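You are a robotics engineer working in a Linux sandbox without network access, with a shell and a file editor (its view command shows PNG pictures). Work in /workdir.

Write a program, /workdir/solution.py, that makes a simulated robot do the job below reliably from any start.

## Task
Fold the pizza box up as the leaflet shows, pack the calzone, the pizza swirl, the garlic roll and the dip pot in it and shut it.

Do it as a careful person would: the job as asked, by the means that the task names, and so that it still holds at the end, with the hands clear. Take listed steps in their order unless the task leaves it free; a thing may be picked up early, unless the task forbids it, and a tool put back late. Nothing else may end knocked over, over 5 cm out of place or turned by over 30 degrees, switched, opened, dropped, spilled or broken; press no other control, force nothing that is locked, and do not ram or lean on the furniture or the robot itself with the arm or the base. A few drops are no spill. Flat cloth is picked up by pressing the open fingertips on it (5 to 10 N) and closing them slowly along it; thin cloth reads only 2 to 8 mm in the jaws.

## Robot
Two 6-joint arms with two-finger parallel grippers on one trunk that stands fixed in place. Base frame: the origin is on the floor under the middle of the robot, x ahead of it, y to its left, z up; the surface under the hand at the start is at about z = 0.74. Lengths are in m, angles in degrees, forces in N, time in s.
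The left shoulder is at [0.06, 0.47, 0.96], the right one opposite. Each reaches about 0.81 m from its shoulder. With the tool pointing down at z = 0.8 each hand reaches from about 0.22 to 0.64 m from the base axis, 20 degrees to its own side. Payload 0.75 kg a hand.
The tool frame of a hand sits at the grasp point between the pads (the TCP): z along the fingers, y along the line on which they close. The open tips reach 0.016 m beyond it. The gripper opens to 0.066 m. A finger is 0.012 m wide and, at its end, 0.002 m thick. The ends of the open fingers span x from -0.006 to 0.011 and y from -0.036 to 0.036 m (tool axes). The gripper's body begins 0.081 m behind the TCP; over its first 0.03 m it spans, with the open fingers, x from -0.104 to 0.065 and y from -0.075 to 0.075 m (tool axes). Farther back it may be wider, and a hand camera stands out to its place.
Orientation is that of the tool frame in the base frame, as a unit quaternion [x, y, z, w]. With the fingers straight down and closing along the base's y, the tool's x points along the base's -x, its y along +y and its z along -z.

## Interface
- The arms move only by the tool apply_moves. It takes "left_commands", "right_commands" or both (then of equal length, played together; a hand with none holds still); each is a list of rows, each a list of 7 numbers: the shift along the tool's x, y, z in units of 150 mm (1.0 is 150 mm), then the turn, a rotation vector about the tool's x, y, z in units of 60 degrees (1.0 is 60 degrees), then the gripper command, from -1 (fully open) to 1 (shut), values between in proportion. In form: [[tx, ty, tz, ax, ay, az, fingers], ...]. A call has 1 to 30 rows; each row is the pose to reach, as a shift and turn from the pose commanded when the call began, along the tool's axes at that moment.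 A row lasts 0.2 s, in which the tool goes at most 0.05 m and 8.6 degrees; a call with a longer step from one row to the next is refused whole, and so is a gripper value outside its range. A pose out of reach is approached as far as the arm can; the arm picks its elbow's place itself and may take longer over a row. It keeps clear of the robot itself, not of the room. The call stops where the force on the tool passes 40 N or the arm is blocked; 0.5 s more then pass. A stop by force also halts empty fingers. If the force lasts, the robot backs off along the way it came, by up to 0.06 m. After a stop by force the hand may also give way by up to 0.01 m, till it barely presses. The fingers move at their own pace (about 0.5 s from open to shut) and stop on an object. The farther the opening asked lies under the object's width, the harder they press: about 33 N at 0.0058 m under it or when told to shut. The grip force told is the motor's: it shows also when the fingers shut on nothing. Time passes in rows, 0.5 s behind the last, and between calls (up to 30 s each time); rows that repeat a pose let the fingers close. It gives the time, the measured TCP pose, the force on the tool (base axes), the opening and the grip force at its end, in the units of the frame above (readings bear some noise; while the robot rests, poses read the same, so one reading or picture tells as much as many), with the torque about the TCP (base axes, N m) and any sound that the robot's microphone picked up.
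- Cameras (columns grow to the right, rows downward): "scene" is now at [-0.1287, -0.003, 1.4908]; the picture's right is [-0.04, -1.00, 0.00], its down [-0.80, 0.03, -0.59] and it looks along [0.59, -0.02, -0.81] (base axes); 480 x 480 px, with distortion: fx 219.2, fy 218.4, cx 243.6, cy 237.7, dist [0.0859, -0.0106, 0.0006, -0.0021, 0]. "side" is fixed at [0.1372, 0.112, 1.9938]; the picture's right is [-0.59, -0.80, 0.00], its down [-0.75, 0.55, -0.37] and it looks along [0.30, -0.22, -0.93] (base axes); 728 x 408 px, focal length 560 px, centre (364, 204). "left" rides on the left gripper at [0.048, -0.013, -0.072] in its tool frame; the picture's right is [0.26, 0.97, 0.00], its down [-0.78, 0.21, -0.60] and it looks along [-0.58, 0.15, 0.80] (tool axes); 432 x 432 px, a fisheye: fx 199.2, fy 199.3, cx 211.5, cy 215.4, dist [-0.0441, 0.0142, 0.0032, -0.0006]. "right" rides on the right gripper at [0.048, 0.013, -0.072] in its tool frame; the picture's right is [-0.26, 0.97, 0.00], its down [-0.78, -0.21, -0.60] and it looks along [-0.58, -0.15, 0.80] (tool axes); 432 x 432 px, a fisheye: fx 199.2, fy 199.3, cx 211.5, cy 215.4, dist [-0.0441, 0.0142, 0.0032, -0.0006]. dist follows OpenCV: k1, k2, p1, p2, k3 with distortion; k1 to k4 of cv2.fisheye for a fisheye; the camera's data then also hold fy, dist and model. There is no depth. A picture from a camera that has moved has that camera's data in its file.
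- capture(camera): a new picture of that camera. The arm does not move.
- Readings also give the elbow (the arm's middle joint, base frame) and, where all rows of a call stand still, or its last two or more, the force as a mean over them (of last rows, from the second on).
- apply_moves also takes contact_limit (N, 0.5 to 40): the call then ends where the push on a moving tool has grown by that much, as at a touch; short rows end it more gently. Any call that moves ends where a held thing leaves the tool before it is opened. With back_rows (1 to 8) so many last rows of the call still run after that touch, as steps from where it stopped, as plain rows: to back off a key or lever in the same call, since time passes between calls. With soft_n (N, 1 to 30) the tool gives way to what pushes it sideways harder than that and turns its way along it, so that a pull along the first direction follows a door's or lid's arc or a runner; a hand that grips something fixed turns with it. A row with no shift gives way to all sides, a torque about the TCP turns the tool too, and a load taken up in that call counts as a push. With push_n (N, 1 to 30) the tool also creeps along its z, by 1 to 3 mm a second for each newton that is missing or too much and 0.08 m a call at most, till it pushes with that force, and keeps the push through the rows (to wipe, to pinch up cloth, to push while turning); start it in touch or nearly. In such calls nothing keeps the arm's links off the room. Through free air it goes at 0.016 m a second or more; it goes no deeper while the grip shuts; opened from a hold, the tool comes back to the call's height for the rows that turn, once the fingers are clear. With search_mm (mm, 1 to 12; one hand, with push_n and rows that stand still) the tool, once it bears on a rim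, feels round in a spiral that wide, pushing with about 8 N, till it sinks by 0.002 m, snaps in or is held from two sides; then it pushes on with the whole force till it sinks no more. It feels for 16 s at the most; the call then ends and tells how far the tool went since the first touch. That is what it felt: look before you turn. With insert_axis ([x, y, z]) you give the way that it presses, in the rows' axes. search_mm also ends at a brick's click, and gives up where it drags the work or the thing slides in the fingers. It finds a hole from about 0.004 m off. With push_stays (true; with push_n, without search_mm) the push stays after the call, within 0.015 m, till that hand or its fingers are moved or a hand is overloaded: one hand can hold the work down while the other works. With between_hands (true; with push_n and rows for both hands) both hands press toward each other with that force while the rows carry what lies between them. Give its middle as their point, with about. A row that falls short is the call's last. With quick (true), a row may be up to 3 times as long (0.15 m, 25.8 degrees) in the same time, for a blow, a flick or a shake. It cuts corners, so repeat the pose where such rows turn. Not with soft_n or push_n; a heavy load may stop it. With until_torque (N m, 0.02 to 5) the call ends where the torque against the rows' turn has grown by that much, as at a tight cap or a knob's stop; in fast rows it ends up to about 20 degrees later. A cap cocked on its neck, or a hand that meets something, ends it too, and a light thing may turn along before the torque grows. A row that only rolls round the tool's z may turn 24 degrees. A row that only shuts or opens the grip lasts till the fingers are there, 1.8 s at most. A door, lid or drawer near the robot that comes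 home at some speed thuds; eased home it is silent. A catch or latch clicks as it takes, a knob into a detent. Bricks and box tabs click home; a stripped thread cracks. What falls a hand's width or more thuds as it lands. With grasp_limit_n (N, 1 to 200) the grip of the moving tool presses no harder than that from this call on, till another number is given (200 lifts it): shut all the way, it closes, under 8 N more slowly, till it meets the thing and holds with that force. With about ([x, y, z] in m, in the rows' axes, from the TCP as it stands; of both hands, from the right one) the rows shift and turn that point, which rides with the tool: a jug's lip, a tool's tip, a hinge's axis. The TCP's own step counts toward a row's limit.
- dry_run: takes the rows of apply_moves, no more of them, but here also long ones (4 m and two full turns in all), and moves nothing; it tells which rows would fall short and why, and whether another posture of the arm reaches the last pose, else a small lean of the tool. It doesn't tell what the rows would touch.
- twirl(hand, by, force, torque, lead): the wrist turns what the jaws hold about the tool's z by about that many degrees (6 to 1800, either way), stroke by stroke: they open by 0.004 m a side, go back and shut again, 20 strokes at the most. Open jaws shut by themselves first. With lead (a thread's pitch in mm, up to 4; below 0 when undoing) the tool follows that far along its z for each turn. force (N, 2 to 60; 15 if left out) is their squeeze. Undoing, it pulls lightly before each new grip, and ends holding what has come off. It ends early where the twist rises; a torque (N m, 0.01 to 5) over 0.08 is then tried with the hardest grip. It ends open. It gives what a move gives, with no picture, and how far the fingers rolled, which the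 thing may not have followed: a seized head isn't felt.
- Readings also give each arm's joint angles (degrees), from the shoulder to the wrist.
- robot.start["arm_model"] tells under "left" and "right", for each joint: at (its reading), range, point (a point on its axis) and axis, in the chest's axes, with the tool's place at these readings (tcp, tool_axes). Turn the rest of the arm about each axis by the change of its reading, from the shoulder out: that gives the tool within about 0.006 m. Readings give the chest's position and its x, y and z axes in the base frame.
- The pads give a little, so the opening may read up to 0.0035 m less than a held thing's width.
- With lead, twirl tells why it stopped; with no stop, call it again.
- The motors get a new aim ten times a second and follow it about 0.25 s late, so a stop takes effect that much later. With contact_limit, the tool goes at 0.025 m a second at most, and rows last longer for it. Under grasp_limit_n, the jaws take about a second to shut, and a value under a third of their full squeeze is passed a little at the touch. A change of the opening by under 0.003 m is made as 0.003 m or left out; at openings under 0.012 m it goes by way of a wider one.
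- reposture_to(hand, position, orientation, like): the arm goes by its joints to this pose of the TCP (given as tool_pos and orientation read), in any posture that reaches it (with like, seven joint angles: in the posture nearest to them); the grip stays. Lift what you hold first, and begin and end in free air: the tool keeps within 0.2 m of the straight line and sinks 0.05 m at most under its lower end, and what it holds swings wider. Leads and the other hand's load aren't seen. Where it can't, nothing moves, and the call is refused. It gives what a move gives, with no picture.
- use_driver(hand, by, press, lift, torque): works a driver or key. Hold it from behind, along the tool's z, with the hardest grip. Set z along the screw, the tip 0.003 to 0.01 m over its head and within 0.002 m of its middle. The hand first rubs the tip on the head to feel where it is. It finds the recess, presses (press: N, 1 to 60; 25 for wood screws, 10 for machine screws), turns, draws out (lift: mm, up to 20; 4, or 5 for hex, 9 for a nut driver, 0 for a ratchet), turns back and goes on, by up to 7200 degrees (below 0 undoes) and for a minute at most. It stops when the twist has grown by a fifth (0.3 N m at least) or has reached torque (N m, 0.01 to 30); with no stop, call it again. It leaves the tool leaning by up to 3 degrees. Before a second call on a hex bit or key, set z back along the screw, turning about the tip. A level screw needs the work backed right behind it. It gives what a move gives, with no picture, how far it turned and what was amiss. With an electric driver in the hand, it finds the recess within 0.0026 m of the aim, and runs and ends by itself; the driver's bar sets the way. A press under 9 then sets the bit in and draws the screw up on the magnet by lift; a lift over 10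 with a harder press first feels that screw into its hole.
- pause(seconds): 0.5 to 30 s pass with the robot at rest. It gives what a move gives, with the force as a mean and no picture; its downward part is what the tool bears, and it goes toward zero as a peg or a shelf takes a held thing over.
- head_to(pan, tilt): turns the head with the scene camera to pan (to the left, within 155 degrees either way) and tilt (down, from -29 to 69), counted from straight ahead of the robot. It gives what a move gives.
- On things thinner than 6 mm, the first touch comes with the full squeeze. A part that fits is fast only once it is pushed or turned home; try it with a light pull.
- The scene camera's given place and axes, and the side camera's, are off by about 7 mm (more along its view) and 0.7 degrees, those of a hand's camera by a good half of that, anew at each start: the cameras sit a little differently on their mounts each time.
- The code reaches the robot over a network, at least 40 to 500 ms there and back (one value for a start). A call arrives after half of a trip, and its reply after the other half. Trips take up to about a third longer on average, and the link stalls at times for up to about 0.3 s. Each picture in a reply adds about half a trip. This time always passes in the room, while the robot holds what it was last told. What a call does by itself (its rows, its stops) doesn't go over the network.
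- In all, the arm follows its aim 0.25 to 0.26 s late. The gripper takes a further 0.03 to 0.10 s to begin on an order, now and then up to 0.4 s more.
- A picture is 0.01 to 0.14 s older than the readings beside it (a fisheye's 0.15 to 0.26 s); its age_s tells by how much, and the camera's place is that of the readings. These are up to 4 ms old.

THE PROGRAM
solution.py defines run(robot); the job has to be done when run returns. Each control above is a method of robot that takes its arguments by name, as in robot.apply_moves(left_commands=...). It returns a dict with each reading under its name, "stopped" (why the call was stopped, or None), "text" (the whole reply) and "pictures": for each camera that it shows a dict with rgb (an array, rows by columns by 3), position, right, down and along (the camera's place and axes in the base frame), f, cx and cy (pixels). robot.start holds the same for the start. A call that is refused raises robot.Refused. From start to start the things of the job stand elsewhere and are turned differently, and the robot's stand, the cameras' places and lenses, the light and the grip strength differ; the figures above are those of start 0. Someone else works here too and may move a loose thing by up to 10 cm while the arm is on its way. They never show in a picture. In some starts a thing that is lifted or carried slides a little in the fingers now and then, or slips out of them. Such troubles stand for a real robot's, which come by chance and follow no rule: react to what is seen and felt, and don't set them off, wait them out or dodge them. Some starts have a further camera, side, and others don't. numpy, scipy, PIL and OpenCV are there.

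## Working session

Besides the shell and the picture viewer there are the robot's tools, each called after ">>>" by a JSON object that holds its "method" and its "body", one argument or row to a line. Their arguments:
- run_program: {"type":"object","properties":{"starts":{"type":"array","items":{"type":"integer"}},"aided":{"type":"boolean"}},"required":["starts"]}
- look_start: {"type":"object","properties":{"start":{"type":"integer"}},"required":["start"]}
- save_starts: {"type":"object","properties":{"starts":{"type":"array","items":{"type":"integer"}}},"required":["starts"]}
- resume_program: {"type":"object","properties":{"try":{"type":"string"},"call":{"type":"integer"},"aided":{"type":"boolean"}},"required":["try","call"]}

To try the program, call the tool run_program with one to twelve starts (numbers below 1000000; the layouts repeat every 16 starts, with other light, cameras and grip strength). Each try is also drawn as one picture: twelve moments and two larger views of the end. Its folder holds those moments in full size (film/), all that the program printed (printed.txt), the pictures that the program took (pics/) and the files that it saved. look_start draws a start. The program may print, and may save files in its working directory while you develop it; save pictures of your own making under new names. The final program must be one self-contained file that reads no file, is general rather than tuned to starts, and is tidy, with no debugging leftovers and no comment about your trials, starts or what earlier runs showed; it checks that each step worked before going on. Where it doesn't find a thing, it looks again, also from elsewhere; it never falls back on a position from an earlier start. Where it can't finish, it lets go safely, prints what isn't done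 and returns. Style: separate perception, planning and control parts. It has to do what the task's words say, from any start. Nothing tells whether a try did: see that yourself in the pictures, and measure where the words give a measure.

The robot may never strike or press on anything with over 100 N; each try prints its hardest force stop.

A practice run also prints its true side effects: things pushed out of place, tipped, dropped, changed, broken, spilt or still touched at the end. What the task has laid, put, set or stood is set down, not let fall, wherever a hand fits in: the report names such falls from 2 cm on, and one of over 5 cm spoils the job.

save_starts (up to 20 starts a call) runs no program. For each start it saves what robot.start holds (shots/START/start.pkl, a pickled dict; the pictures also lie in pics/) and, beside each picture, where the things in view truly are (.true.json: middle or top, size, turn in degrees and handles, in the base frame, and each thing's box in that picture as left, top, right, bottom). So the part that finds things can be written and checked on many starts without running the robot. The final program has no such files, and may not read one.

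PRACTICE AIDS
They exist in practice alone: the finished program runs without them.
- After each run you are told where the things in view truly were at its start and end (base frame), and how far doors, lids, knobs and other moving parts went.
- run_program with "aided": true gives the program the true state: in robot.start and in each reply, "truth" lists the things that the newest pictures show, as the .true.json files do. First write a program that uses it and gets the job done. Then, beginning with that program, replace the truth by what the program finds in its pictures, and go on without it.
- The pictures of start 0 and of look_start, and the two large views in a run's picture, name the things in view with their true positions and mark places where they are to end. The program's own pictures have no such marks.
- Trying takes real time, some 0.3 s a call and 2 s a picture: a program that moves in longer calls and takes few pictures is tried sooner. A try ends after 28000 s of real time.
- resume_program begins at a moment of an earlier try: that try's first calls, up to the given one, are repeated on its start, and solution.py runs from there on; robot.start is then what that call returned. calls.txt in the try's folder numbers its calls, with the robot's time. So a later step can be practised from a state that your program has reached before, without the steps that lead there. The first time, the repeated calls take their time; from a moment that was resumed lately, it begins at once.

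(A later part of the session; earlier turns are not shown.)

```bash
cd /workdir; cat src/vision.py src/calib.py
```

```text
from box import *

# ---------------------------------------------------------------------------
# Perception: pictures, and the box's edges in them
# ---------------------------------------------------------------------------

SPACING, DOUBT = 5.0, 0.2


def stated_frame(picture):
    axes = Rotation.from_matrix(np.array([picture[key] for key in ("right", "down", "along")]).T).as_matrix()
    return Frame(axes, 1000 * np.array(picture["position"]))


def nudge(values):
    """A small correction from three shifts and three turns."""
    return Frame(turn(values[3:6]), values[:3])


class View:
    """A picture and its camera's frame: x to the right, y down, z along the line of sight."""

    def __init__(self, picture, frame):
        self.picture, self.frame = picture, frame
        self.rgb = np.asarray(picture["rgb"], np.float32)
        grey = self.rgb.mean(2)
        dark = cv2.morphologyEx(np.uint8(grey < 0.38 * np.percentile(grey, 92)), cv2.MORPH_OPEN, np.ones((5, 5)))
        self.usable = 1.0 - cv2.dilate(dark, np.ones((7, 7)))
        self.shade = np.log(self.rgb @ np.float32([0, 0.35, 0.65]) + 20)
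        self.slopes = {}

    def project(self, points, frame=None):
        frame, lens = frame or self.frame, self.picture
        x, y, z = np.moveaxis((points - frame.p) @ frame.R, -1, 0)
        k = list(lens.get("dist", [])) + [0] * 5
        if lens.get("model") == "fisheye":
            radius = np.hypot(x, y) + 1e-9
            angle = np.minimum(np.arctan2(radius, z), 1.7)
            a2 = angle * angle
            scale = angle * (1 + a2 * (k[0] + a2 * (k[1] + a2 * (k[2] + a2 * k[3])))) / radius
            x, y = x * scale, y * scale
        else:
            x, y = x / np.maximum(z, 1), y / np.maximum(z, 1)
            r2 = np.minimum(x * x + y * y, 4)
            scale = 1 + r2 * (k[0] + r2 * (k[1] + r2 * k[4]))
            x, y = (x * scale + 2 * k[2] * x * y + k[3] * (r2 + 2 * x * x),
                    y * scale + 2 * k[3] * x * y + k[2] * (r2 + 2 * y * y))
        return np.stack([lens["f"] * x + lens["cx"], lens.get("fy", lens["f"]) * y + lens["cy"]], -1)

    @staticmethod
    def at(image, pixels):
        """The image's values at a two-dimensional array of pixels; zero outside it."""
        return cv2.remap(image.astype(np.float32, copy=False), pixels.astype(np.float32), None, cv2.INTER_LINEAR)

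    def darkening(self, pixels, normals, blur):
        """How fast the picture darkens along the normals, and how fast it changes across them."""
        if blur not in self.slopes:
            smooth = cv2.GaussianBlur(self.shade, (0, 0), blur)
            self.slopes[blur] = np.dstack([g * self.usable * blur for g in np.gradient(smooth)[::-1]])
        slope = self.at(self.slopes[blur], pixels)
        return (-slope[..., 0] * normals[..., 0] - slope[..., 1] * normals[..., 1],
                np.abs(slope[..., 0] * normals[..., 1] - slope[..., 1] * normals[..., 0]))

    def from_above(self, xs, ys, height=0.0):
        """A level plane as seen in this picture, x along the rows: colours, and where they can be used."""
        pixels = self.project(np.stack(np.meshgrid(xs, ys, [TABLE + height], indexing="ij"), -1)[:, :, 0])
        return self.at(self.rgb, pixels), self.at(self.usable, pixels) > 0.99


def inside(outline, points):
    """Which of the points lie within a polygon."""
    a = np.asarray(outline, float)
    b = np.roll(a, -1, 0)
    x, y = points[..., :1], points[..., 1:2]
    crossing = a[:, 0] + (y - a[:, 1]) * (b[:, 0] - a[:, 0]) / (b[:, 1] - a[:, 1] + 1e-12)
    return (((a[:, 1] > y) != (b[:, 1] > y)) & (x < crossing)).sum(-1) % 2 == 1


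def outline_samples():
    """Points round every panel of the blank: its number, the point, the outward direction and the crease, if on one."""
    samples = []
    for number, (name, panel) in enumerate(PANELS.items()):
        joined = {other: other for other in PANELS if PANELS[other].parent == name}
        joined |= {panel.parent: name} if panel.parent else {}
        corners = np.array(panel.outline, float)
        for a, b in zip(corners, np.roll(corners, -1, 0)):
            count = int(norm(b - a) / SPACING)
            for point in np.linspace(a, b, 2 * count + 1)[1::2]:
                out = unit([b[1] - a[1], a[0] - b[0]])
                out = -out if inside(corners, point + 0.5 * out) else out
                crease = [c for other, c in joined.items() if inside(PANELS[other].outline, point + 0.5 * out)]
                samples.append((number, [*point, 0], [*out, 0], crease[0] if crease else ""))
    return [np.array(column) for column in zip(*samples)]


def placed(box, panels, flat):
    """Where points of the flat blank are now, each on the panel with the given number."""
    frames = box.placements().values()
    R, p = np.array([frame.R for frame in frames]), np.array([frame.p for frame in frames])
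    return np.einsum("nij,nj->ni", R[panels], flat) + p[panels]


class Edges:
    """The edges of a box's known panels that a camera can see.

    Their normals point to the side that should be darker: off a flat panel, into a raised one.
    `either` is the weight of the opposite contrast.
    """

    PANEL, POINT, OUT, CREASE = outline_samples()

    def __init__(self, box, view, without=()):
        frames, names = box.placements(), box.known()
        known = np.isin(list(PANELS), names)
        creases = [name for name in names[1:] if box.angles[name] > 50 and name not in without]
        chosen = known[self.PANEL] & np.isin(self.CREASE, [""] + creases)
        self.panel, self.flat, out, cut = self.PANEL[chosen], self.POINT[chosen], self.OUT[chosen], self.CREASE[chosen] == ""
        eyes = np.array([frame.inverse()(view.frame.p) for frame in frames.values()])
        raised = np.array([frame.R[2, 2] < 0.9 for frame in frames.values()])[self.panel]
        inner = eyes[self.panel, 2] > CARD / 2
        rim = raised & (cut | ~inner) & (((eyes[self.panel] - self.flat) * out).sum(1) > 0)
        self.flat[:, 2] = CARD * (inner != rim)
        self.flat[inner & ~cut] -= CARD / 2 * out[inner & ~cut]
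        self.either = 0.7 * (raised | ~cut)
        darker = np.where(rim[:, None], np.outer(2 * inner - 1, Z), out * (1 - 2 * raised[:, None]))
        points = self.points(box)
        pixels = view.project(points)
        along, inward = (view.project(self.points(box, way)) - pixels for way in (np.cross(out, Z), darker))
        self.scale = np.linalg.norm(along, axis=1)
        normals = along[:, ::-1] * [1, -1] / (self.scale[:, None] + 1e-9)
        self.normals = normals * np.where((normals * inward).sum(1, keepdims=True) < 0, -1, 1)
        seen = self.scale > 0.08
        for number in np.flatnonzero(known):
            frame, outline = frames[list(PANELS)[number]], list(PANELS.values())[number].outline
            start, ends = eyes[number] - Z * CARD / 2, (points - frame.p) @ frame.R - Z * CARD / 2
            behind = np.flatnonzero((start[2] * ends[:, 2] < 0) & (self.panel != number))
            share = start[2] / (start[2] - ends[behind, 2:])
            seen[behind] &= ~inside(outline, start + share * (ends[behind] - start))
        self.keep(seen)

    def keep(self, chosen):
        for key in ("panel", "flat", "either", "normals", "scale"):
            setattr(self, key, getattr(self, key)[chosen])
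        return self

    def points(self, box, offset=0.0):
        return placed(box, self.panel, self.flat + offset)

    def evidence(self, view, pixels, blur, spin=0.0):
        """How far the picture speaks for or against each edge at these pixels (one row per guess)."""
        along, across = view.darkening(pixels, self.normals @ turn(Z * spin)[:2, :2], blur)
        strength = np.maximum(np.maximum(along, -self.either * along) - across, 0)
        return strength / (strength + 0.03) - DOUBT * view.at(view.usable, pixels)

    def shares(self, pixels):
        """Edges that fall on the same line of the picture share its evidence."""
        i, j = cKDTree(pixels).query_pairs(7, output_type="ndarray").T
        apart, normals = pixels[j] - pixels[i], self.normals[i]
        across, along = (apart * normals).sum(1), apart[:, 0] * normals[:, 1] - apart[:, 1] * normals[:, 0]
        same = ((np.abs(across) < 2) & (np.abs(along) < SPACING / 2 * self.scale[i])
                & (np.abs((normals * self.normals[j]).sum(1)) > 0.9))
        return 1 / (1 + np.bincount(np.r_[i[same], j[same]], minlength=len(pixels)))

    def match(self, view, pixels, reach):
        """Where each edge is found within `reach` pixels, and whether it is found at all."""
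        offsets = np.arange(-reach - 0.5, reach + 0.6, 0.5)
        rows = pixels[None] + offsets[:, None, None] * self.normals
        along, across = view.darkening(rows, self.normals, 0.8)
        strength = np.maximum(along, -self.either * along)
        peaks = (strength[1:-1] >= strength[:-2]) & (strength[1:-1] > strength[2:]) & (strength > across)[1:-1]
        merit = peaks * np.minimum(strength[1:-1], 0.08) * np.exp(-(offsets[1:-1, None] / reach) ** 2)
        best, column = 1 + merit.argmax(0), np.arange(len(pixels))
        before, peak, after = (strength[best + i, column] for i in (-1, 0, 1))
        shift = offsets[best] + 0.25 * (before - after) / np.minimum(before - 2 * peak + after, -1e-9)
        found = (merit.max(0) > 0) & (peak > 0.012)
        return pixels + np.where(found, shift, 0)[:, None] * self.normals, found


def solve(residuals, start, spread, rounds=4, centre=None, softness=0.6):
    """Robust Gauss-Newton on pixel residuals, with a prior of the given spread about `centre`."""
    values, spread = np.array(start, float), np.asarray(spread, float)
    centre = np.array(start if centre is None else centre, float)
    for _ in range(rounds):
        errors = residuals(values)
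        J = np.stack([(residuals(values + step) - errors) * 1e3 for step in np.diag(spread) * 1e-3], 1)
        change = np.zeros(len(values))
        for _ in range(6):
            weights = 1 / (1 + ((errors + J @ change) / softness) ** 2)
            change = -np.linalg.solve(J.T @ (J * weights[:, None]) + np.eye(len(values)),
                                      J.T @ (weights * errors) + (values - centre) / spread)
        values = values + change * spread
    return values


def likely_places(box, views, reach, spin, step, count):
    """The box moved to where its edges fit best, within `reach` millimetres and `spin` degrees; the best first."""
    grid = np.arange(-reach, reach + step / 2, step)
    shifts = np.stack(np.meshgrid(grid, grid, [0]), -1).reshape(-1, 1, 3)
    turns = np.linspace(-spin, spin, 1 + 2 * math.ceil(spin / step * 2.5))
    scores, pivot = np.zeros((len(turns), len(shifts))), None
    for view in views:
        edges = Edges(box, view)
        if len(edges.panel):
            edges.keep(slice(None, None, 1 + len(edges.panel) // 300))
            points, blur = edges.points(box), max(1.0, round(0.7 * step * np.median(edges.scale)))
            pivot = np.average(points, 0, edges.scale ** 2) if pivot is None else pivot
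            for i, angle in enumerate(turns):
                pixels = view.project(Frame.about(pivot, Z * angle)(points) + shifts)
                scores[i] += edges.evidence(view, pixels, blur, angle).sum(1)
    if pivot is None:
        return [box]
    cube = scores.reshape(len(turns), len(grid), -1)
    peaks = np.flatnonzero(cube == maximum_filter(cube, 3))
    return [replace(box, frame=(Frame.about(pivot, Z * turns[i]) @ box.frame).shifted(shifts[j, 0]))
            for i, j in zip(*np.unravel_index(peaks[np.argsort(-scores.flat[peaks])[:count]], scores.shape))]


def search_place(box, views, reach, spin, step):
    return likely_places(box, views, reach, spin, step, 1)[0]


def merit(box, views, without=()):
    """How well a box explains the pictures, leaving out the lines of some creases."""
    total = 0.0
    for view in views:
        edges = Edges(box, view, without)
        if len(edges.panel):
            pixels = view.project(edges.points(box))
            total += edges.evidence(view, pixels[None], 1.0)[0] @ edges.shares(pixels)
    return total


def refine(box, views, creases=(), reaches=(3, 2, 1.5)):
    """The box with its place and the named creases fitted to the edges nearby."""
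    def changed(values):
        guess = box.folded(**{name: box.angle(name) + value for name, value in zip(creases, values[3:])})
        return replace(guess, frame=box.frame @ Frame(turn(Z * values[2]), [*values[:2], 0]))

    def residuals(values):
        guess = changed(values)
        return np.concatenate([((view.project(edges.points(guess)) - found) * edges.normals).sum(1)
                               for view, edges, found in matches])

    values = np.zeros(3 + len(creases))
    for reach in reaches:
        matches = [(view, *matched(changed(values), view, reach)) for view in views]
        values = solve(residuals, values, [10, 10, 3] + [2] * len(creases), 2, 0 * values, reach / 3)
    return changed(values)


def matched(box, view, reach):
    """The box's edges that are found in a view, and the pixels where they are."""
    edges = Edges(box, view)
    if not len(edges.panel):
        return edges, np.zeros((0, 2))
    pixels, found = edges.match(view, view.project(edges.points(box)), reach)
    return edges.keep(found), pixels[found]


def support(box, views):
    """How many points of the box's edges are in sight, and the share of them that the pictures confirm."""
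    hits = [np.zeros(0, bool)]
    for view in views:
        edges = Edges(box, view)
        if len(edges.panel):
            pixels = view.project(edges.points(box))
            hits.append(edges.match(view, pixels, 1.5)[1][view.at(view.usable, pixels[None])[0] > 0.99])
    hits = np.concatenate(hits)
    return len(hits), hits.sum() / max(len(hits), 1)


def find_blank(view):
    """The flat blank, wherever it lies in front of the robot."""
    guesses = [search_place(Box(Frame(turn(Z * yaw), [380, -170, TABLE])), [view], 220, 15, 10) for yaw in (-30, 0, 30)]
    fits = [refine(search_place(guess, [view], 12, 4, 3), [view], reaches=(2.5, 1.5)) for guess in guesses]
    return max(fits, key=lambda box: np.prod(support(box, [view])))


def likely_folds(box, views, name, without):
    """The box with one unsure crease at each angle that fits better than its neighbours, and how well."""
    guesses = [box.folded(**{name: angle}) for angle in np.arange(box.unsure[name][0], box.unsure[name][1] + 1, 3)]
    merits = [merit(guess, views, without) - 0.03 * abs(guess.angle(name) - box.angle(name)) for guess in guesses]
    return [(value, guess) for value, top, guess in zip(merits, maximum_filter(merits, 3), guesses) if value == top]


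def track(box, views, wide=False):
    """The box as the pictures show it, with its unsure creases settled, or None."""
    places = [box] + likely_places(box, views, *((120, 24, 8) if wide else (32, 6, 4)), 4)
    places = [refine(search_place(place, views, 6, 2, 1.5), views) for place in places]
    guesses = [max(places, key=lambda place: merit(place, views) - 0.1 * norm(place.place - box.place))]
    without = [part for name in box.unsure for part in (CURL if name == "curl" else [name])]
    for name in sorted(box.unsure, key=lambda name: list(PANELS).index(CURL[0] if name == "curl" else name)):
        folds = [fold for guess in guesses for fold in likely_folds(guess, views, name, without)]
        guesses = [guess for _, guess in sorted(folds, key=lambda fold: -fold[0])[:3]]
    best = max((refine(guess, views, list(box.unsure), (2, 1.5)) for guess in guesses), key=lambda fit: merit(fit, views, without))
    count, share = support(best, views)
    return best if count > 50 and share > 0.62 else None
from vision import *

# ---------------------------------------------------------------------------
# Perception: calibration of the arms and the cameras on the flat blank
# ---------------------------------------------------------------------------


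@dataclass
class Shot:
    """A hand camera's picture, with the joint readings and the camera's stated place in the tool frame."""

    picture: dict
    kin: Kinematics
    joints: np.ndarray
    seat: Frame

    def frame(self, zero, mount):
        return self.kin.forward(self.joints + zero) @ self.seat @ mount


def resect(view, box, spread, reaches=(5, 3, 2, 1.5)):
    """Move a view's camera to where the box's edges fit its picture."""
    stated, values = view.frame, np.zeros(6)
    for reach in reaches:
        edges, found = matched(box, view, reach)
        points = edges.points(box)
        values = solve(lambda v: ((view.project(points, stated @ nudge(v)) - found) * edges.normals).sum(1),
                       values, spread, 2, 0 * values, reach / 3)
        view.frame = stated @ nudge(values)


def align_with_blank(view, blank):
    """Put a roughly placed camera where it must be relative to the blank; tells how well the edges then fit."""
    best, stated = (0.0, view.frame), view.frame
    for lift in (0, 15, -15):
        view.frame = stated.shifted(Z * lift)
        apparent = search_place(search_place(blank, [view], 54, 9, 6), [view], 6, 2, 2)
        view.frame = blank.frame @ apparent.frame.inverse() @ view.frame
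        resect(view, blank, [15] * 3 + [4] * 3, (8, 6, 4, 3, 2, 1.5))
        count, share = support(blank, [view])
        best = max(best, (share * (count > 120), view.frame), key=lambda fit: fit[0])
        if best[0] > 0.85:
            break
    view.frame = best[1]
    return best[0]


def calibrate(shots, blank):
    """Joint zeros and camera mount of each arm, the blank's place and the share of pictures that agree.

    `shots` holds a list of shots for each arm.
    """
    every = [(12 * i + 3, shot) for i, arm_shots in enumerate(shots) for shot in arm_shots]
    views = [View(shot.picture, shot.frame(np.zeros(6), Frame())) for _, shot in every]
    aligned = [align_with_blank(view, blank) > 0.6 for view in views]
    spread = [30, 30, 3] + ([2, 1.2, 1.2, 4, 2, 5] + [6] * 3 + [0.5] * 3) * len(shots)

    def place(values):
        return Box(blank.frame @ Frame(turn(Z * values[2]), [*values[:2], 0]))

    def camera(values, first, shot):
        return shot.frame(values[first:first + 6], nudge(values[first + 6:first + 12]))

    def residuals(values):
        frame = place(values).frame
        return np.concatenate([((view.project(frame(edges.flat), camera(values, *key)) - found) * edges.normals).sum(1)[::3]
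                               for key, view, edges, found in matches] + [[0]])

    values = np.zeros(len(spread))
    matches = [(key, view, *matched(blank, view, 1.5)) for key, view, good in zip(every, views, aligned) if good]
    for softness in (30, 5, 1.5):
        values = solve(residuals, values, spread, 2, 0 * values, softness)
    for reach in (3, 2):
        for key, view in zip(every, views):
            view.frame = camera(values, *key)
        matches = [(key, view, *matched(place(values), view, reach)) for key, view in zip(every, views)]
        values = solve(residuals, values, spread, 2, 0 * values, 1.0)
    agreeing = np.mean([support(place(values), [view])[1] > 0.55 for view in views])
    return [(part[:6], nudge(part[6:])) for part in values[3:].reshape(-1, 12)], place(values), agreeing
```

```bash
cd /workdir; cat src/room.py src/food.py src/control.py
```

```text
from calib import *

# ---------------------------------------------------------------------------
# Perception: the free part of the table
# ---------------------------------------------------------------------------

BOARD_TOP = 10.0
PLATFORM_EDGE, PLATFORM_TOP = 186.0, 110.0


@dataclass
class Line:
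    """A line on the table; distances are positive on the side away from which `outward` points."""

    point: np.ndarray
    outward: np.ndarray

    def distance(self, points):
        return (self.point - points[..., :2]) @ self.outward


@dataclass
class Room:
    """The lines that bound the free part of the table, and the board's middle and long axis."""

    near: Line
    right: Line
    leaflet: Line
    board: Line
    board_frame: Frame

    def support(self, points):
        """How far points lie within the table's edges."""
        return np.minimum(self.near.distance(points), self.right.distance(points))

    def level(self, points):
        """The height of what bears a thing at these points: the board, or the table or the card."""
        on_board = (np.abs(self.board_frame.inverse()(points)[..., :2]) < [170, 57]).all(-1)
        return np.where(on_board, BOARD_TOP, CARD / 2)

    @staticmethod
    def platform(points):
        """How far points stay from the robot's platform, which overhangs the table."""
        height = points[..., 2] - TABLE
        return np.maximum(points[..., 0] - PLATFORM_EDGE + 100 * (height < 15), height - PLATFORM_TOP)

    def clearance(self, points):
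        """How far points stay from the robot's platform, the leaflet, the food and what lies behind the board."""
        height, board = points[..., 2] - TABLE, self.board.distance(points)
        return np.minimum.reduce([self.platform(points),
                                  np.maximum(self.leaflet.distance(points) + 0.28 * height, height - 275),
                                  np.maximum(board, height - 36),
                                  np.maximum(board + 140, height - 66)])


class TopView:
    """The table as seen from above, without the blank."""

    STEP = 3.0

    def __init__(self, view, blank):
        self.corner = np.array([150.0, -780.0])
        xs, ys = (start + self.STEP * np.arange(count) for start, count in zip(self.corner, (260, 420)))
        self.rgb, usable = view.from_above(xs, ys)
        flat = blank.frame.inverse()(np.stack(np.meshgrid(xs, ys, [TABLE], indexing="ij"), -1)[:, :, 0])
        covered = np.any([inside(panel.outline, flat) for panel in PANELS.values()], 0)
        self.white = np.median(self.rgb[covered & usable], 0)
        hidden = ~usable & (xs[:, None] > blank.frame.p[0]) & (ys > -480)
        self.free = 1.0 - cv2.dilate(np.uint8(covered | hidden), np.ones((5, 5)))
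        self.slopes = np.gradient(cv2.GaussianBlur(np.log(self.rgb + 10), (0, 0), 1.0), axis=(0, 1))

    def first_line(self, start, heading, length, slides, spins, signs=(1, -1)):
        """The first straight edge of this length that is met from a point outward; sign 1 is one that brightens."""
        steps, along = np.arange(40, 480, self.STEP), np.linspace(-length / 2, length / 2, 70)
        fits = []
        for spin in spins:
            outward, sideways = turn(Z * (heading + spin))[:2, :2].T
            across = np.max([np.tensordot(sign * outward, self.slopes, 1) for sign in signs], (0, 3))
            strength = np.maximum(across - np.abs(np.tensordot(sideways, self.slopes, 1)).mean(-1), 0) ** 2
            for slide in slides:
                middles = start + np.outer(steps, turn(Z * heading)[:2, 0]) + slide * turn(Z * heading)[:2, 1]
                pixels = ((middles[:, None] + np.outer(along, sideways) - self.corner) / self.STEP)[..., ::-1]
                weight = View.at(self.free, pixels)
                score = (View.at(strength / (strength + 0.012 ** 2), pixels) * weight).sum(1) / np.maximum(weight.sum(1), 25)
                fits += [(step, value, Line(middle, outward)) for step, value, middle in zip(steps, score, middles) if value > 0.55]
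        if not fits:
            return Line(start + steps[-1] * turn(Z * heading)[:2, 0], turn(Z * heading)[:2, 0])
        nearest = min(line.distance(start) for _, _, line in fits)
        return max((fit for fit in fits if fit[2].distance(start) < nearest + 18), key=lambda fit: fit[1])[2]

    def board(self, within):
        """The frame of the wooden board: x along it, away from the robot."""
        tint = np.log((self.rgb + 10) / (self.white + 10))
        wood = cv2.morphologyEx(np.uint8(tint[..., 0] - tint[..., 2] > 0.42), cv2.MORPH_OPEN, np.ones((3, 3)))
        count, labels = cv2.connectedComponents(wood)
        patches = [self.corner + self.STEP * np.argwhere(labels == label) for label in range(1, count)]
        patches = [patch[within(patch) > 0] for patch in patches]
        patch = max(patches, key=len, default=[])
        if len(patch) < 1200:
            raise Failure("the board with the food is not in sight")
        middle, size, angle = cv2.minAreaRect(np.float32(patch))
        yaw = (angle + 90 * (size[1] > size[0]) + 90) % 180 - 90
        return Frame(turn(Z * yaw), [*middle, TABLE + BOARD_TOP])


def survey(view, blank):
    top, middle = TopView(view, blank), blank.frame.p[:2]
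    near = top.first_line(middle, 180, 800, [0], [-1.5, 0, 1.5])
    leaflet = top.first_line(middle, 0, 380, np.arange(-240, 241, 30), np.arange(-20, 21, 2), [1])
    right = top.first_line(near.point + [160, 0], -90, 280, [0], [-1.5, 0, 1.5])
    frame = top.board(lambda points: np.minimum(near.distance(points), right.distance(points)))
    return Room(near, right, leaflet, Line(frame([0, -57.5, 0])[:2], frame.R[:2, 1]), frame)
from room import *

# ---------------------------------------------------------------------------
# Perception: the food
# ---------------------------------------------------------------------------


def oval(a, b, middle=0.0, span=360):
    """Points on an ellipse and their outward normals, as rows of four."""
    angles = np.radians(np.linspace(0, span, span // 6, endpoint=False))
    normals = np.c_[np.cos(angles) / a, np.sin(angles) / b]
    return np.c_[a * np.cos(angles), middle + b * np.sin(angles), normals / np.linalg.norm(normals, axis=1, keepdims=True)]


@dataclass
class Food:
    """How a piece of food looks: its lit top and its shaded foot, each as an outline and a height."""

    top: np.ndarray
    top_height: float
    foot: np.ndarray
    foot_height: float
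    length: float
    width: float


FOODS = {"calzone": Food(oval(34, 18, -2), 9, oval(42, 41, -20, 180), 2, 86, 42),
         "pizza swirl": Food(oval(24, 24), 18, oval(25, 25), 2, 51, 51),
         "garlic roll": Food(oval(23, 23), 14, oval(22, 22), 1, 49, 49),
         "dip pot": Food(oval(23, 23), 22, oval(18, 18), 1, 47, 47)}


class FoodMap:
    """How well each piece of food fits each place of one level in a picture."""

    STEP, MARGIN = 1.5, 34

    def __init__(self, view, middle, reach, level):
        self.view, self.level, self.planes = view, level, {}
        self.axes = [centre + np.arange(-reach - 60, reach + 60, self.STEP) for centre in middle[:2]]
        self.grid = np.stack(np.meshgrid(*self.axes, [TABLE + level], indexing="ij"), -1)[:, :, 0]
        rgb, self.usable = view.from_above(*self.axes, level + 20)
        red, green, blue = np.moveaxis(np.log(rgb + 10), -1, 0)
        white = np.percentile((red - blue)[self.usable], 25) if self.usable.any() else 0
        self.warm = self.mean(np.clip((red - blue - white - 0.04) / 0.15, 0, 1), 16)
        self.red = self.mean(red - green > 0.6 + white / 2, 20)

    def mean(self, image, radius):
        disc = cv2.getStructuringElement(cv2.MORPH_ELLIPSE, (1 + 2 * int(radius / self.STEP),) * 2)
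        return cv2.filter2D(np.float32(image), -1, disc / disc.sum())

    def slopes(self, height):
        """The direction in which a level plane of the picture brightens, shorter where it hardly does."""
        if height not in self.planes:
            pixels = self.view.project(self.grid + Z * height)
            slope = np.dstack(np.gradient(cv2.GaussianBlur(View.at(self.view.shade, pixels), (0, 0), 1.0)))
            usable = View.at(self.view.usable, pixels) > 0.99
            self.planes[height] = slope * (usable / (np.linalg.norm(slope, axis=2) + 0.02))[..., None]
        return self.planes[height]

    def response(self, slopes, outline, yaw):
        """For each place, the mean brightening outward over an outline."""
        R, kernel = turn(Z * yaw)[:2, :2], np.zeros((2 * self.MARGIN + 1, 2 * self.MARGIN + 1, 2), np.float32)
        np.add.at(kernel, tuple(np.rint(outline[:, :2] @ R.T / self.STEP + self.MARGIN).astype(int).T), outline[:, 2:] @ R.T)
        return sum(cv2.filter2D(np.float32(slopes[..., i]), -1, kernel[..., i]) for i in (0, 1)) / len(outline)

    def fit(self, name, yaw):
        food, away = FOODS[name], (self.grid - self.view.frame.p)[..., :2]
        foot = self.slopes(food.foot_height)
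        foot = foot * ((foot * away).sum(-1) < 0.3 * np.linalg.norm(foot, axis=2) * np.linalg.norm(away, axis=2))[..., None]
        shape = self.response(foot, food.foot, yaw) - self.response(self.slopes(food.top_height), food.top, yaw)
        spiral = np.clip(self.red / 0.15, 0, 1)
        colour = {"pizza swirl": spiral, "dip pot": 1 - self.warm}.get(name, self.warm * (1 - 0.5 * spiral))
        return shape * colour * self.usable


def find_foods(view, room, middle, reach):
    return {}
from plans import *

# ---------------------------------------------------------------------------
# Control: the arms
# ---------------------------------------------------------------------------

JOINT_STIFFNESS = np.array([58, 345, 295, 13, 48, 10.0])
JOINT_FRICTION = np.array([0.25, 0.15, 0.37, 0.3, 0.22, 0.3])


class Arm:
    """One arm, in true coordinates.

    `zero` holds the calibrated errors of the joint readings. Commands lead the wanted joint angles
    by the friction lag of each joint and by the give that the wanted wrench causes.
    """

    def __init__(self, robot, name):
        self.robot, self.name, self.reply = robot, name, robot.start
        chest = Frame(np.array(robot.start["chest axes"]).T, 1000 * np.array(robot.start["chest position"]))
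        self.kin = Kinematics(robot.start["arm_model"][name], Frame(p=chest.p))
        self.shoulder = self.kin.points[1]
        self.zero, self.mount = np.zeros(6), Frame()
        self.seat = self.reading.inverse() @ stated_frame(robot.start["pictures"][name])
        self.sag = np.array([0, -0.35, 0, 0, 0, 0])
        self.engaged, self.adrift, self.clicks = False, False, 0
        self.restart(self.width)

    def restart(self, width, commanded=None):
        """Go on from the measured pose, which after a stop is also the commanded one."""
        self.commanded = commanded or self.reading
        self.wanted = self.joints
        self.lead = np.zeros(6)
        self.aim = Aim(self.frame, width)

    def calibrate(self, zero, mount):
        self.zero, self.mount = zero, mount
        self.aim = replace(self.aim, frame=self.kin.forward(self.wanted + zero))

    def call(self, control, **arguments):
        self.reply = getattr(self.robot, control)(**arguments)
        self.clicks += str(self.reply.get("heard")).count("click")

    def sensed(self, key):
        return self.reply[f"{self.name}_{key}"]

    @property
    def reading(self):
        return Frame(Rotation.from_quat(self.sensed("orientation")).as_matrix(),
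                     1000 * np.array(self.sensed("tool_pos")))

    @property
    def joints(self):
        return self.kin.inverse(self.reading, np.array(self.sensed("joint angles"))[Kinematics.JOINTS])[0]

    @property
    def frame(self):
        return self.kin.forward(self.joints + self.zero)

    @property
    def width(self):
        return 1000 * self.sensed("grip_width")

    @property
    def force(self):
        return np.array(self.reply.get(f"{self.name}_mean force", self.sensed("ft_force")))

    @property
    def load(self):
        """For each joint, its load relative to the usual one; only the shoulder's varies much."""
        tool, points, _ = self.kin.chain(self.wanted)
        levers = np.hypot(*(np.array([points[2], points[4], tool.p]) - self.shoulder)[:, :2].T)
        return np.array([1, levers @ [0.75, 0.85, 0.4] / 610, 1, 1, 1, 1])

    @property
    def lag(self):
        """How far each joint stays behind its command when falling and when rising."""
        load = self.load
        return self.sag * load + np.outer([-1, 1], JOINT_FRICTION + [0, 0.48 * load[1], 0, 0, 0, 0])

    def tip(self, side=0):
        return self.frame(fingertip(side, self.width))

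    def solve(self, path, q=None):
        """The aims and joint readings along a path, closer where a joint turns fast; None if the arm cannot follow."""
        q = (self.wanted if q is None else q) + self.zero
        aims, angles, ahead = [replace(self.aim, frame=self.kin.forward(q))], [], path[::-1]
        while ahead:
            following, reached = self.kin.inverse(ahead[-1].frame, q)
            if reached and np.abs(following - q).max() < 20:
                q = following
                aims.append(ahead.pop())
                angles.append(q - self.zero)
                continue
            between = aims[-1].way_to(ahead[-1], 0.5, 0.15)
            if len(between) < 2:
                return None
            ahead.append(between[len(between) // 2 - 1])
        return aims[1:], angles

    def posture(self, frame):
        """The joint readings for a tool frame with the elbow up and the wrist bent down, or None."""
        away = frame(-WRIST * Z) - self.shoulder
        upper, forearm = np.degrees(link_slopes(away))
        q = np.array([atan2(away[1], away[0]) * self.kin.axes[0][2], 78.8 - upper, 11.2 + upper - forearm, 0, 0, 0])
        pitch = np.cross(self.kin.forward(q).R[:, 2], frame.R[:, 2])
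        for joint, column, wanted in ((3, 1, pitch), (4, 2, frame.R[:, 2]), (5, 1, frame.R[:, 1])):
            tool, _, axes = self.kin.chain(q)
            q[joint] = atan2(np.cross(tool.R[:, column], wanted) @ axes[joint], tool.R[:, column] @ wanted)
        q, reached = self.kin.inverse(frame, q)
        return q - self.zero if reached else None

    def flight(self, aim, start):
        """The aims and joint readings on a way joint by joint, no lower or farther ahead than its ends; None if out of reach."""
        goal, first = self.posture(aim.frame), self.kin.forward(start + self.zero)
        if goal is None:
            return None
        shares = np.linspace(0, 1, 2 + int(max(np.abs(goal - start).max() / 7, norm(aim.frame.p - first.p) / 40)))[1:]
        angles = [start + (goal - start) * s for s in shares]
        for i, q in enumerate(angles):
            frame = self.kin.forward(q + self.zero)
            shift = (X * min(0, max(aim.frame.p[0], first.p[0]) + 20 - frame.p[0])
                     + Z * max(0, min(aim.frame.p[2], first.p[2]) - frame.p[2]))
            if norm(shift) > 5:
                angles[i] = self.kin.inverse(frame.shifted(shift), q + self.zero)[0] - self.zero
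        return [Aim(self.kin.forward(q + self.zero), aim.width) for q in angles], angles

    def fly(self, aim):
        flight = self.flight(aim, self.wanted)
        if flight is None:
            raise Failure(f"the {self.name} arm cannot reach {np.round(aim.frame.p)}")
        self.play(*flight, 0)

    def move(self, *aims, step=25, swing=6, hold=1, **options):
        """Go through the aims on straight lines."""
        path = []
        for aim in aims:
            path += (path[-1] if path else self.aim).way_to(aim, step, swing)
        way = self.solve(path)
        if way is None:
            raise Failure(f"the {self.name} arm cannot reach {np.round(aims[-1].frame.p)}")
        self.play(*way, hold, **options)

    def reach(self, *aims, **options):
        """Move to a point in free air and get there exactly."""
        self.move(*aims, **options)
        self.learn()
        self.settle()

    def grip(self, width, rows=4, **options):
        self.move(replace(self.aim, width=width), hold=rows, **options)

    def wait(self, seconds):
        self.call("pause", seconds=seconds)

    def play(self, path, angles, hold, **options):
        rows, self.travel = [], np.zeros(6)
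        for aim, q in zip(path, angles):
            change, self.wanted = q - self.wanted, q
            self.travel = np.where(change * self.travel < 0, 0, self.travel) + change
            lag = np.where(change < 0, *self.lag)
            self.lead = self.lead + np.clip(np.abs(change) / 0.15, 0, 1) * (lag - self.lead)
            rows.append(self.row(aim))
        self.aim = path[-1]
        self.send(rows + rows[-1:] * hold, **options)

    def row(self, aim):
        give = np.degrees(self.kin.jacobian(self.wanted + self.zero)[1].T @ aim.wrench / JOINT_STIFFNESS)
        return Aim(self.kin.forward(self.wanted + self.lead + give), aim.width)

    def send(self, rows, **options):
        """Play commands. A stop for a thing that left the fingers is passed over: holds are checked by the opening."""
        stops = 0
        while rows:
            steps = []
            for row in rows:
                steps += (steps[-1] if steps else Aim(self.commanded, row.width)).way_to(row, 48, 8.3)
            batch, rows, back = steps[:30], steps[30:], self.commanded.inverse()
            commands = [[*(back @ row.frame).p / 150, *turn_vector((back @ row.frame).R) / 60,
                         float(np.clip(1 - 2 * row.width / OPEN, -1, 1))] for row in batch]
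            self.call("apply_moves", **{f"{self.name}_commands": commands}, **options)
            self.commanded, stop = batch[-1].frame, self.reply["stopped"] or ""
            slip = re.search(r"row (\d+).*held thing left", stop)
            short = re.search(r"as far as the arm can: row (\d+)", self.reply["text"])
            if slip and stops < 4:
                self.commanded, rows, stops = self.reading, batch[min(int(slip[1]), len(batch)) - 1:] + rows, stops + 1
            elif stop:
                self.restart(batch[-1].width)
                raise Failure(f"the {self.name} arm {stop}")
            elif short:
                self.commanded, self.adrift = batch[min(int(short[1]), len(batch)) - 1].frame, True
                if norm(self.commanded.p - (batch + rows)[-1].frame.p) > 8:
                    self.restart(batch[-1].width, self.commanded)
                    raise Failure(f"the {self.name} arm fell short")
                return

    def realign(self):
        """After a row that fell short, make the robot's commanded pose the one that is kept here."""
        if self.adrift:
            with suppress(self.robot.Refused):
                self.call("reposture_to", hand=self.name, position=list(self.commanded.p / 1000),
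                          orientation=list(Rotation.from_matrix(self.commanded.R).as_quat()), like=list(self.sensed("joint angles")))
                self.adrift = False

    def learn(self):
        """Learn the joints' sag from a move through free air."""
        surprise = self.lead + self.wanted - self.joints - np.where(self.travel < 0, *self.lag)
        self.sag += 0.4 * surprise / self.load * ((np.abs(self.travel) > 0.3) & (np.abs(surprise) < 2))
        self.travel = np.zeros(6)

    def settle(self, tries=2, tolerance=0.8):
        """Nudge the joints that fell short."""
        for _ in range(tries):
            frame = self.frame
            if norm(frame.p - self.aim.frame.p) < tolerance and norm(turn_vector(frame.R @ self.aim.frame.R.T)) < 0.4:
                break
            short = self.wanted - self.joints
            lead = self.lead + short
            lead = np.where(short > 0, np.maximum(lead, self.lag[1]), np.minimum(lead, self.lag[0]))
            self.lead = self.lead + np.clip(np.abs(short) / 0.15, 0, 1) * (lead - self.lead)
            self.send([self.row(self.aim)] * 2)

    def rest(self):
        """Take the lead out of the command, so that the arm does not creep on while it stands."""
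        self.lead = self.lag.mean(0)
        self.send([self.row(self.aim)])

    def shoot(self):
        """A picture from the hand's camera, taken at rest."""
        self.wait(0.5)
        picture = self.robot.capture(camera=self.name)["pictures"][self.name]
        return Shot(picture, self.kin, self.kin.inverse(stated_frame(picture) @ self.seat.inverse(), self.joints)[0], self.seat)

    def view(self):
        shot = self.shoot()
        return View(shot.picture, shot.frame(self.zero, self.mount))
```

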